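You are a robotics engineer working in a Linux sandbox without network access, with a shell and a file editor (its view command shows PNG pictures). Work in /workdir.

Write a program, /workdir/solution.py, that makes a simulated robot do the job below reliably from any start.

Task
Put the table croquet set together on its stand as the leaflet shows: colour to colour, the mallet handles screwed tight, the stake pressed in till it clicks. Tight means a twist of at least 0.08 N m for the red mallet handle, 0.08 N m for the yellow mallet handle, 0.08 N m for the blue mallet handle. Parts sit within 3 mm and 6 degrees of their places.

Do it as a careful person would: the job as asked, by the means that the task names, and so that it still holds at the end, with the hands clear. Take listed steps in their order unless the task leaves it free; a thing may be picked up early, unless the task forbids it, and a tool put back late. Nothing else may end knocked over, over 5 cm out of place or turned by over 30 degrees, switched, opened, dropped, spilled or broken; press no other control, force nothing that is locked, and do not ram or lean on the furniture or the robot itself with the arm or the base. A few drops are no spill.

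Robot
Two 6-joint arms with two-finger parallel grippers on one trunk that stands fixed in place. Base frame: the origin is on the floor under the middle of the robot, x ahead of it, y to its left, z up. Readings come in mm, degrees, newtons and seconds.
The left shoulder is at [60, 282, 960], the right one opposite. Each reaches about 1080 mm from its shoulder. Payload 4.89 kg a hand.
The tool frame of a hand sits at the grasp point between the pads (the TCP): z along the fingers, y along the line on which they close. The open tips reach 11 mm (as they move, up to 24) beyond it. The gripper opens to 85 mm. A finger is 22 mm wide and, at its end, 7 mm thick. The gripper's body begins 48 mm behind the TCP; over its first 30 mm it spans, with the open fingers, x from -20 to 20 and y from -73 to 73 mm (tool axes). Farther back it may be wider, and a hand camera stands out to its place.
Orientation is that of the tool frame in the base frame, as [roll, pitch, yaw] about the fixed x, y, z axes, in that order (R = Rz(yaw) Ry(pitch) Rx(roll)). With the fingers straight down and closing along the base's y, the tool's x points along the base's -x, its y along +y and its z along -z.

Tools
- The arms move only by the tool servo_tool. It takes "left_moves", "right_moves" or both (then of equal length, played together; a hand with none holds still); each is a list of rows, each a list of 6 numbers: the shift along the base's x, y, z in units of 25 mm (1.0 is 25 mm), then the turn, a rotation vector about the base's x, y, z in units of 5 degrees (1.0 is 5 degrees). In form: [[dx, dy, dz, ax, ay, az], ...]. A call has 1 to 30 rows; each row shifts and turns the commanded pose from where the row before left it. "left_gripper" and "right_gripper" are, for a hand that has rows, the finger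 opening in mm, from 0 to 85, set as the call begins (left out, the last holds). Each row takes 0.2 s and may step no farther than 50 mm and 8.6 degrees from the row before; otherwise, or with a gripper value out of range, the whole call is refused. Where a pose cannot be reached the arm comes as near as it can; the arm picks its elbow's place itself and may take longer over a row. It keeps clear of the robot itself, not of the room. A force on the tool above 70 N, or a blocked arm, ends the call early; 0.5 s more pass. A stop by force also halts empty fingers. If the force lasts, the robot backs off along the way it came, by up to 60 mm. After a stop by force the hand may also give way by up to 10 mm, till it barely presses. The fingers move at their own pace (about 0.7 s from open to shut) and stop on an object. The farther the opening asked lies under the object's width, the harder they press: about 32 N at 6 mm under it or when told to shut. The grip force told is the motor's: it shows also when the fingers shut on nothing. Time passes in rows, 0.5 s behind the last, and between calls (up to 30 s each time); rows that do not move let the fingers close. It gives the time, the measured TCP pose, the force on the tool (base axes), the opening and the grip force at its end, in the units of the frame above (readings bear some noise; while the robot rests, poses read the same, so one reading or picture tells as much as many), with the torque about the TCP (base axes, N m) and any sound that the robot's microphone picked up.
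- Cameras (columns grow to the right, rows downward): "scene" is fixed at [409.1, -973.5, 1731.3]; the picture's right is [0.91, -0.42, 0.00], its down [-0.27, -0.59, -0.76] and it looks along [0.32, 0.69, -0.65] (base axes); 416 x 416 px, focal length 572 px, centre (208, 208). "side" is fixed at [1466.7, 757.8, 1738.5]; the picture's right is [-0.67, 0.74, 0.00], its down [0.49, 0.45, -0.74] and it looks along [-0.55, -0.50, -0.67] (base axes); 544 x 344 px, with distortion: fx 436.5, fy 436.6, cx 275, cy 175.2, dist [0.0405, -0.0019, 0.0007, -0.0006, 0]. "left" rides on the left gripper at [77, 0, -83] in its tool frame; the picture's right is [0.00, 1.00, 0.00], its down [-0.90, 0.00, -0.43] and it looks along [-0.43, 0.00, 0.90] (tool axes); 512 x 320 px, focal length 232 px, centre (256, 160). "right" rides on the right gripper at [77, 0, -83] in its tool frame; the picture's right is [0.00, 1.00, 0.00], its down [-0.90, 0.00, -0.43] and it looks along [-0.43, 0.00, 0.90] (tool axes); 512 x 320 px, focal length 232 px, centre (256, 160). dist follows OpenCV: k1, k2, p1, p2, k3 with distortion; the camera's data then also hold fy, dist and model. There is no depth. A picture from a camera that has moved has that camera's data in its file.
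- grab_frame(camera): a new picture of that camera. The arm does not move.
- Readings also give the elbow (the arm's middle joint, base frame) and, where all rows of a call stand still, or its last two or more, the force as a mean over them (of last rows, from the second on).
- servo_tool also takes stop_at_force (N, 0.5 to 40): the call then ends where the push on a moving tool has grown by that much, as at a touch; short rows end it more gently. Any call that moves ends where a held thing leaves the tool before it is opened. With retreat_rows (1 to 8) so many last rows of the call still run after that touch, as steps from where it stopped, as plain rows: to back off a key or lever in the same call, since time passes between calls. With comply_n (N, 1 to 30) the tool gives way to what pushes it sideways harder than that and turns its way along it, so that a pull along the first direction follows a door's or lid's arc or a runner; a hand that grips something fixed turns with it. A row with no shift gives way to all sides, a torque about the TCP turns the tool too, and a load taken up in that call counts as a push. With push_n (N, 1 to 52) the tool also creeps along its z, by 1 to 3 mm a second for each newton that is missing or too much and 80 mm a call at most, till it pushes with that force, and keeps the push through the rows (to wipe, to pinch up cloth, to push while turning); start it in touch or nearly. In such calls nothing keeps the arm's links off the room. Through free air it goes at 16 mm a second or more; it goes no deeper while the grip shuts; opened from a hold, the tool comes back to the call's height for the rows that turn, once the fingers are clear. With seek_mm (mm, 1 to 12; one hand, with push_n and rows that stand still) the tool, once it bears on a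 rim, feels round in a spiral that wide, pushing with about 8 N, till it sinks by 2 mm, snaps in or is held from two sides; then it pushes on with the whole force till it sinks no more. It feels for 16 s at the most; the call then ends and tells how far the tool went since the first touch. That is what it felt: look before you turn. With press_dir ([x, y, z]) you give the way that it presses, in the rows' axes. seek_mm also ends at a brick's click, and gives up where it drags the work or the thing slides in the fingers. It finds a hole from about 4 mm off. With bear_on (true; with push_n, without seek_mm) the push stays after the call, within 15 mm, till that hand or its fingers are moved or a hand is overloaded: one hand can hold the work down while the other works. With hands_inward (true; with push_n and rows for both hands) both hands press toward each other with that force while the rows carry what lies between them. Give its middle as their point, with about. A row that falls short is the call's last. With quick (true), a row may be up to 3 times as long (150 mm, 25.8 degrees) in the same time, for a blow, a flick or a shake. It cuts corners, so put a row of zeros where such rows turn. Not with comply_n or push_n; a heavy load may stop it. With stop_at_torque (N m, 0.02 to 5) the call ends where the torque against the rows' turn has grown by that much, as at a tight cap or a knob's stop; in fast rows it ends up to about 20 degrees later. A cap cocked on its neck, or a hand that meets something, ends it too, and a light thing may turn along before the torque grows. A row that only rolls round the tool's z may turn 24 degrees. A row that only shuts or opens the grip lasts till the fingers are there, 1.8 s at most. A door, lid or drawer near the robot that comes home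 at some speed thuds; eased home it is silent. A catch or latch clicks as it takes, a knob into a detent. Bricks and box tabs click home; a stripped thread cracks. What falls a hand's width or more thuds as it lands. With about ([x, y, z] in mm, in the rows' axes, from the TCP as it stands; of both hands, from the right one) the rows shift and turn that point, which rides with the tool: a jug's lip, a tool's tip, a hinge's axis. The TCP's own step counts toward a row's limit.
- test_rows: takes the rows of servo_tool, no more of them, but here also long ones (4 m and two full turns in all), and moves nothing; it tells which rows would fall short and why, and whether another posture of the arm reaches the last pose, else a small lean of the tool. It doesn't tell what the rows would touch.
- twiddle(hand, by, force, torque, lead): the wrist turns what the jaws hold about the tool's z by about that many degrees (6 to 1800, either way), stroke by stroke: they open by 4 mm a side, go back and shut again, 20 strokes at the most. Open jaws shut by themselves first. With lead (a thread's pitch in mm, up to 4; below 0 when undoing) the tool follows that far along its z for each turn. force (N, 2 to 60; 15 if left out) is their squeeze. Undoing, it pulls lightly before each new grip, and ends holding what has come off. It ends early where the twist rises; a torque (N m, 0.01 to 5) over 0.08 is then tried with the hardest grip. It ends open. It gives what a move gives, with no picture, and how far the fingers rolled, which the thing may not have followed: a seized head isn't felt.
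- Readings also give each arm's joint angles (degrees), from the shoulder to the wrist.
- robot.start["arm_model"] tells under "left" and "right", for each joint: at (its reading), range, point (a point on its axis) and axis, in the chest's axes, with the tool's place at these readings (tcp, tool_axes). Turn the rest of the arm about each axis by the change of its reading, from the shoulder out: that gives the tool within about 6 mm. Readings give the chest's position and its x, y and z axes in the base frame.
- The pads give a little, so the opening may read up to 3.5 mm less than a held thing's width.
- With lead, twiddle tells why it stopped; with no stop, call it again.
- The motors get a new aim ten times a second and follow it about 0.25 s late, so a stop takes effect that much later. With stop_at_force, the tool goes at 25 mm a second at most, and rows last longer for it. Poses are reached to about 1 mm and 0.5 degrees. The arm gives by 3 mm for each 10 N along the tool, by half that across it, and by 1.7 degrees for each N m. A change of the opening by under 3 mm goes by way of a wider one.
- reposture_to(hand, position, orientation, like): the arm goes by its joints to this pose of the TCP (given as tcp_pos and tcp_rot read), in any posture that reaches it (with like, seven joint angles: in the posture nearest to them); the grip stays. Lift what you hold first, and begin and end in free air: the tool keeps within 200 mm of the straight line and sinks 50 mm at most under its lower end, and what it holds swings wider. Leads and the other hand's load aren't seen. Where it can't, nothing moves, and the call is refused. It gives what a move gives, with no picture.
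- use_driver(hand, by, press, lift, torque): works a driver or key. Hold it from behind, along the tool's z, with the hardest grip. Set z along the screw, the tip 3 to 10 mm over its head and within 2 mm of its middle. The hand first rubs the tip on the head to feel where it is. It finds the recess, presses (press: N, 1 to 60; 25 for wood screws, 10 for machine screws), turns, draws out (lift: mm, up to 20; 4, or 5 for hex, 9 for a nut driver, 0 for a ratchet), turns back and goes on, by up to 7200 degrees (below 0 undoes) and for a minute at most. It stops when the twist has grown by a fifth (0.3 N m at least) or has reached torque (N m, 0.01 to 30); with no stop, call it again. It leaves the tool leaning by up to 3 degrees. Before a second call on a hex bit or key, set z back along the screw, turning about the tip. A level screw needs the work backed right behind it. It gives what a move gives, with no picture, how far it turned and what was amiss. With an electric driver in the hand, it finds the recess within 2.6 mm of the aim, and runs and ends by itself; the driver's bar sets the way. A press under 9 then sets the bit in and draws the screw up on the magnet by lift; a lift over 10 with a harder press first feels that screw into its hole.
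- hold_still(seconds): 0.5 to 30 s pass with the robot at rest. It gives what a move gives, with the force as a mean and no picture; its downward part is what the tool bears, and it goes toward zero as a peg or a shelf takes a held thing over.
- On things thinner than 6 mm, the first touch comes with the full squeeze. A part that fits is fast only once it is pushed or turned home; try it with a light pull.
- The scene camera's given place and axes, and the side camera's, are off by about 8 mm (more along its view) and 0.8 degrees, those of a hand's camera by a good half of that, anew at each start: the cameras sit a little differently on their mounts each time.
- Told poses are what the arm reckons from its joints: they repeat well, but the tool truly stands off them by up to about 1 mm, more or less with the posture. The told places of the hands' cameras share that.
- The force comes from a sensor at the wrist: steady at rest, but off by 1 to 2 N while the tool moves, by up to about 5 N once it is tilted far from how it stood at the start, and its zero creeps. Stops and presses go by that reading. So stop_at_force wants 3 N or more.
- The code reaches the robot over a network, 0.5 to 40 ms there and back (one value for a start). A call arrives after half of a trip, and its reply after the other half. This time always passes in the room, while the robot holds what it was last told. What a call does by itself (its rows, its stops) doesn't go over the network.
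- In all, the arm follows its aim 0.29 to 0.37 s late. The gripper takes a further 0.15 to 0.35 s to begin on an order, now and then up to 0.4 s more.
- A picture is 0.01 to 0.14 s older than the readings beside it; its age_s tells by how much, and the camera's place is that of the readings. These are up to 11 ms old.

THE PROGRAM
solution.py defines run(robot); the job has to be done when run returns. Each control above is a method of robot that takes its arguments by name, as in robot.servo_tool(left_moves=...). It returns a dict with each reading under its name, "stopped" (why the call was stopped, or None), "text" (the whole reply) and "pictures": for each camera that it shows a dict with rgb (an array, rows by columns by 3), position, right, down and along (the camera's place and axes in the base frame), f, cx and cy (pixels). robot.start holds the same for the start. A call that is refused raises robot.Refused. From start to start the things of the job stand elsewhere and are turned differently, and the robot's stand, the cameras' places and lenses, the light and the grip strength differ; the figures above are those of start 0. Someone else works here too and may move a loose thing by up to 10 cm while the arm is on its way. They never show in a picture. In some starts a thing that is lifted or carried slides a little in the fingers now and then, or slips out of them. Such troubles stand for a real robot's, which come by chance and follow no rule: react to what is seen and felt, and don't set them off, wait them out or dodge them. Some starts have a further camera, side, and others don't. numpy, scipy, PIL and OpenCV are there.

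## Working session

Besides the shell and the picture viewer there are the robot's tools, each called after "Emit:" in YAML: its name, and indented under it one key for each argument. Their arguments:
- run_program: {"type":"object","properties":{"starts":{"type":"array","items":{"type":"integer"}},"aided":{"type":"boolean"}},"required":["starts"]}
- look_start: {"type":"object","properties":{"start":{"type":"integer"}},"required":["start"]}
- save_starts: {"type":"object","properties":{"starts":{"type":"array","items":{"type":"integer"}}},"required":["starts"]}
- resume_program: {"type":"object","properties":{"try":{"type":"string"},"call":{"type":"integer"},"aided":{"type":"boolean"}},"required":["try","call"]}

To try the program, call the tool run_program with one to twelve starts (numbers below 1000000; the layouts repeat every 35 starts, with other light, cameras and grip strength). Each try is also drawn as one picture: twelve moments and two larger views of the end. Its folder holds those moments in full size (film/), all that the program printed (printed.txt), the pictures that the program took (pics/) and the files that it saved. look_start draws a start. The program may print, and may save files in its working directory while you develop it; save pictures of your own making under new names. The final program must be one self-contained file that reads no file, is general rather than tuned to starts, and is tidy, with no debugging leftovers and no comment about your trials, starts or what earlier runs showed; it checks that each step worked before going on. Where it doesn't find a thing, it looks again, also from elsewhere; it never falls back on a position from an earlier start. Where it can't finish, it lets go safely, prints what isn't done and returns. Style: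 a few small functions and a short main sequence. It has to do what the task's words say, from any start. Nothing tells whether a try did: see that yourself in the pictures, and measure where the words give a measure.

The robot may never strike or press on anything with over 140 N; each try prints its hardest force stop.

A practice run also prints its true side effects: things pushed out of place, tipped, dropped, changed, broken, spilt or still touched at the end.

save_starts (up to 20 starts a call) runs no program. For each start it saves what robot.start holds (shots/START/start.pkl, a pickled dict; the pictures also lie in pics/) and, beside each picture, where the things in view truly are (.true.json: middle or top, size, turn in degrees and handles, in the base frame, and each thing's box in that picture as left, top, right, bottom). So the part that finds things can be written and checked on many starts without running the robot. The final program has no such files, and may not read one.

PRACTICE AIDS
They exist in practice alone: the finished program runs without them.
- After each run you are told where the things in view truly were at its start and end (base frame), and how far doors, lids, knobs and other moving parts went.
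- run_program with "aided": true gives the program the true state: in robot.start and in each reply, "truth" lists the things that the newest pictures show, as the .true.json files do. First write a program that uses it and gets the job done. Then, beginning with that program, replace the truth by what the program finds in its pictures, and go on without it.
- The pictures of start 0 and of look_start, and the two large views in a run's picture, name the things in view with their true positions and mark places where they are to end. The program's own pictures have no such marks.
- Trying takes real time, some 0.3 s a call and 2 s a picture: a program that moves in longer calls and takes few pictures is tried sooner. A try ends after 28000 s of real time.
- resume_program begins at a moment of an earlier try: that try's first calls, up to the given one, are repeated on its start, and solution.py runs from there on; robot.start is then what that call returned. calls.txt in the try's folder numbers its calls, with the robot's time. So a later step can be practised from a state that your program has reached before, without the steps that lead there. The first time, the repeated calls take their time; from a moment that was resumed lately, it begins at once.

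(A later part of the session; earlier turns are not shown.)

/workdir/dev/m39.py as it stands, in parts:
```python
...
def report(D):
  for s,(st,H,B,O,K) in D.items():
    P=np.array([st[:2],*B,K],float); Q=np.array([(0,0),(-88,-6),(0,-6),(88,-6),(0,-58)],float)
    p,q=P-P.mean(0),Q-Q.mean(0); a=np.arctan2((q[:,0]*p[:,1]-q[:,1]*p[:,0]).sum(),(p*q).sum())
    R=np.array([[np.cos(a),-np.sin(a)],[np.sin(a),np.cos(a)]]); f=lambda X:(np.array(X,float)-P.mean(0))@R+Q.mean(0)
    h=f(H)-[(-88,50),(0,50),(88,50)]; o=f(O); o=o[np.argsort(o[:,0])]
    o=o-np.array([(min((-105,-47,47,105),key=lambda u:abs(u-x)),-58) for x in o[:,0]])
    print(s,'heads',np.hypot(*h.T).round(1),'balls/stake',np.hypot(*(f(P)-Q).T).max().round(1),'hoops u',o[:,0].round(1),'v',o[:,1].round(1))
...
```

```bash
cd /workdir/dev; cat > m47.py <<'E'
from m39 import report
report({
382:((777,-39,62),[(691,-94),(732,-16),(773,62)],[(741,-120),(782,-42),(823,36)],[(805,-107),(778,-158),(878,27),(849,-24)],(828,-66)),
379:((673,28,86),[(617,-57),(623,31),(629,120)],[(673,-60),(679,28),(684,116)],[(726,-23),(722,-80),(739,129),(732,71)],(730,24)),
361:((759,-61,172),[(840,-122),(752,-110),(666,-99)],[(847,-66),(760,-55),(673,-43)],[(871,-19),(814,-8),(720,4),(663,11)],(767,-3)),
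364:((709,123,93),[(664,33),(659,121),(655,209)],[(720,36),(715,124),(711,212)],[(772,22),(769,80),(763,173),(762,231)],(767,127)),
366:((761,66,13),[(665,96),(751,115),(837,134)],[(677,41),(762,60),(848,79)],[(671,-14),(727,-1),(819,20),(876,31)],(774,9)),
369:((692,12,90),[(642,-76),(642,12),(643,100)],[(698,-76),(698,12),(699,100)],[(752,-35),(751,-93),(752,117),(749,59)],(750,12)),
348:((706,-65,100),[(672,-160),(657,-74),(642,13)],[(727,-151),(712,-64),(698,23)],[(770,-102),(782,-158),(747,48),(754,-9)],(763,-55)),
349:((717,10,1),[(628,58),(716,60),(805,62)],[(629,2),(717,4),(805,6)],[(672,-49),(614,-51),(824,-47),(765,-49)],(718,-48)),
350:((720,-46,103),[(691,-143),(671,-58),(651,28)],[(746,-131),(726,-45),(705,41)],[(788,-78),(799,-136),(750,69),(766,13)],(776,-33)),
351:((675,17,84),[(617,-65),(625,22),(634,110)],[(672,-71),(681,16),(689,104)],[(728,-36),(723,-93),(741,116),(736,58)],(733,11)),
})
E
python3 m47.py; cmp /workdir/solution.py /workdir/runs/047_start369/solution.py && echo same; grep -n -E "open\(|pickle|truth|note\(|print\(" /workdir/solution.py
```

```text
382 heads [0.6 0.5 0.4] balls/stake 0.3 hoops u [0.4 0.1 0.  0.6] v [ 1.6  1.4  1.1 -0.9]
379 heads [0.6 0.5 1. ] balls/stake 0.7 hoops u [ 0.2 -0.7 -0.5 -0.1] v [ 1.8  1.5  1.5 -1.8]
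361 heads [0.2 0.7 0.7] balls/stake 0.4 hoops u [-0.3 -0.4  0.4 -0.2] v [ 2.  -1.4 -0.9 -0.4]
364 heads [0.1 0.3 0.4] balls/stake 0.6 hoops u [ 0.2  0.3 -0.5 -0.5] v [ 0.6  0.6  1.7 -0.3]
366 heads [0.9 0.9 0.9] balls/stake 0.5 hoops u [-0.3 -0.8 -0.5 -0.4] v [-0.3  0.2  0.7 -1. ]
369 heads [0.4 0.4 0.5] balls/stake 0.4 hoops u [0.2 0.2 0.2 0.2] v [-1.3 -2.   1.4 -1.3]
348 heads [0.5 0.8 0.7] balls/stake 0.5 hoops u [ 0.6 -0.1  0.2 -0.4] v [-1.3  1.2  1.6 -0.9]
349 heads [0.2 0.2 1.3] balls/stake 0.1 hoops u [ 0.8  0.8 -0.2  0.8] v [-0.7  0.  -2.  -1.4]
350 heads [0.8 0.2 0.4] balls/stake 0.5 hoops u [-0.6  0.4  0.   0.2] v [ 1.7 -1.  -0.7  1.9]
351 heads [1.  0.3 0.7] balls/stake 0.5 hoops u [ 0.3 -0.5 -0.1  0.1] v [-0.6 -0.   1.2  1.8]
same
1514:        print(f"{name}: {trouble}")
1557:    print("Not done: " + ", ".join(missing) if missing else "The set is together.")
```

View /workdir/runs/047_start369/film.png

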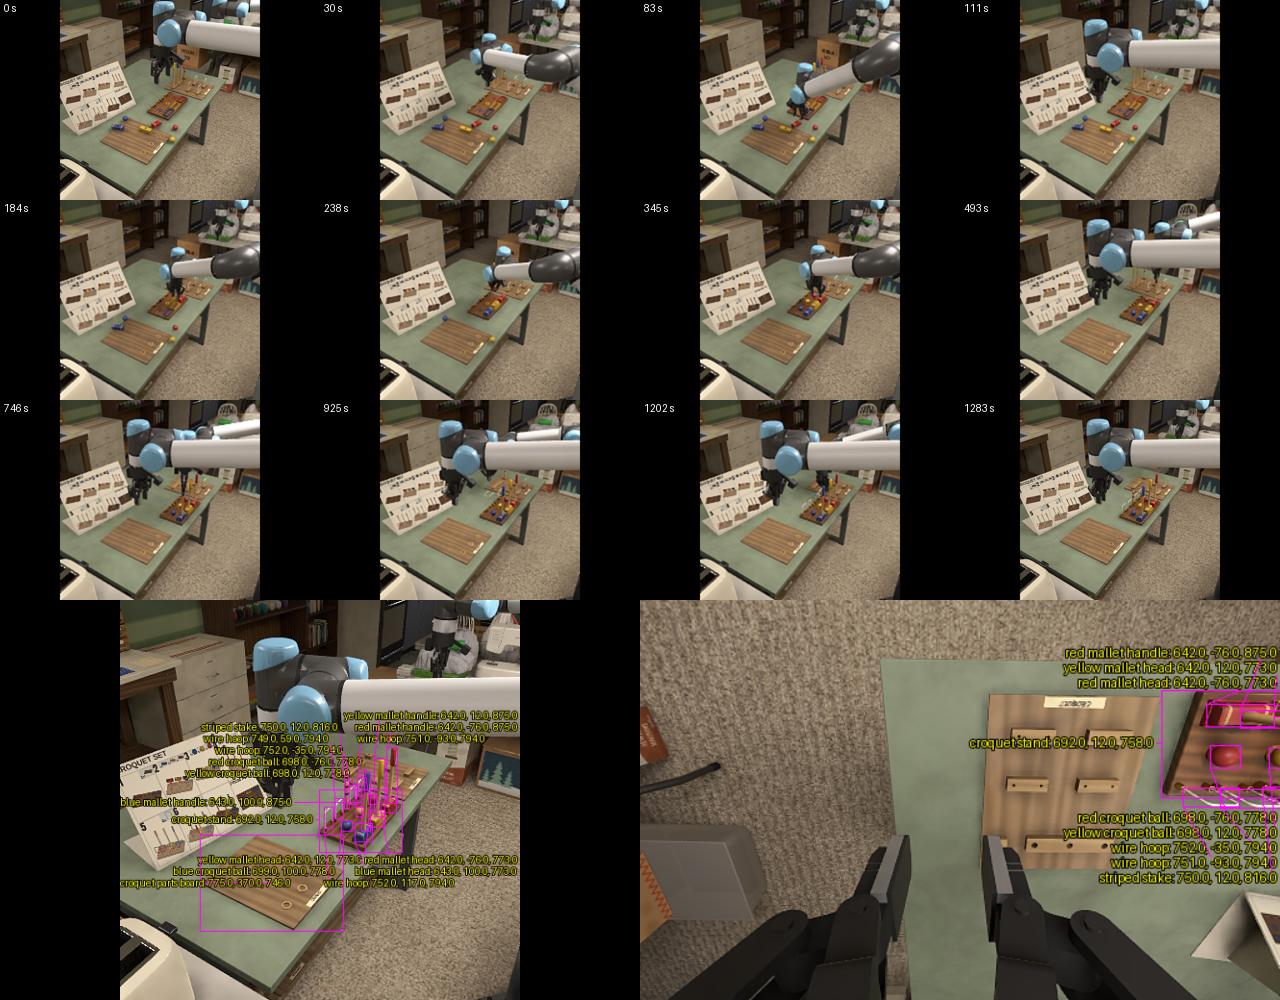

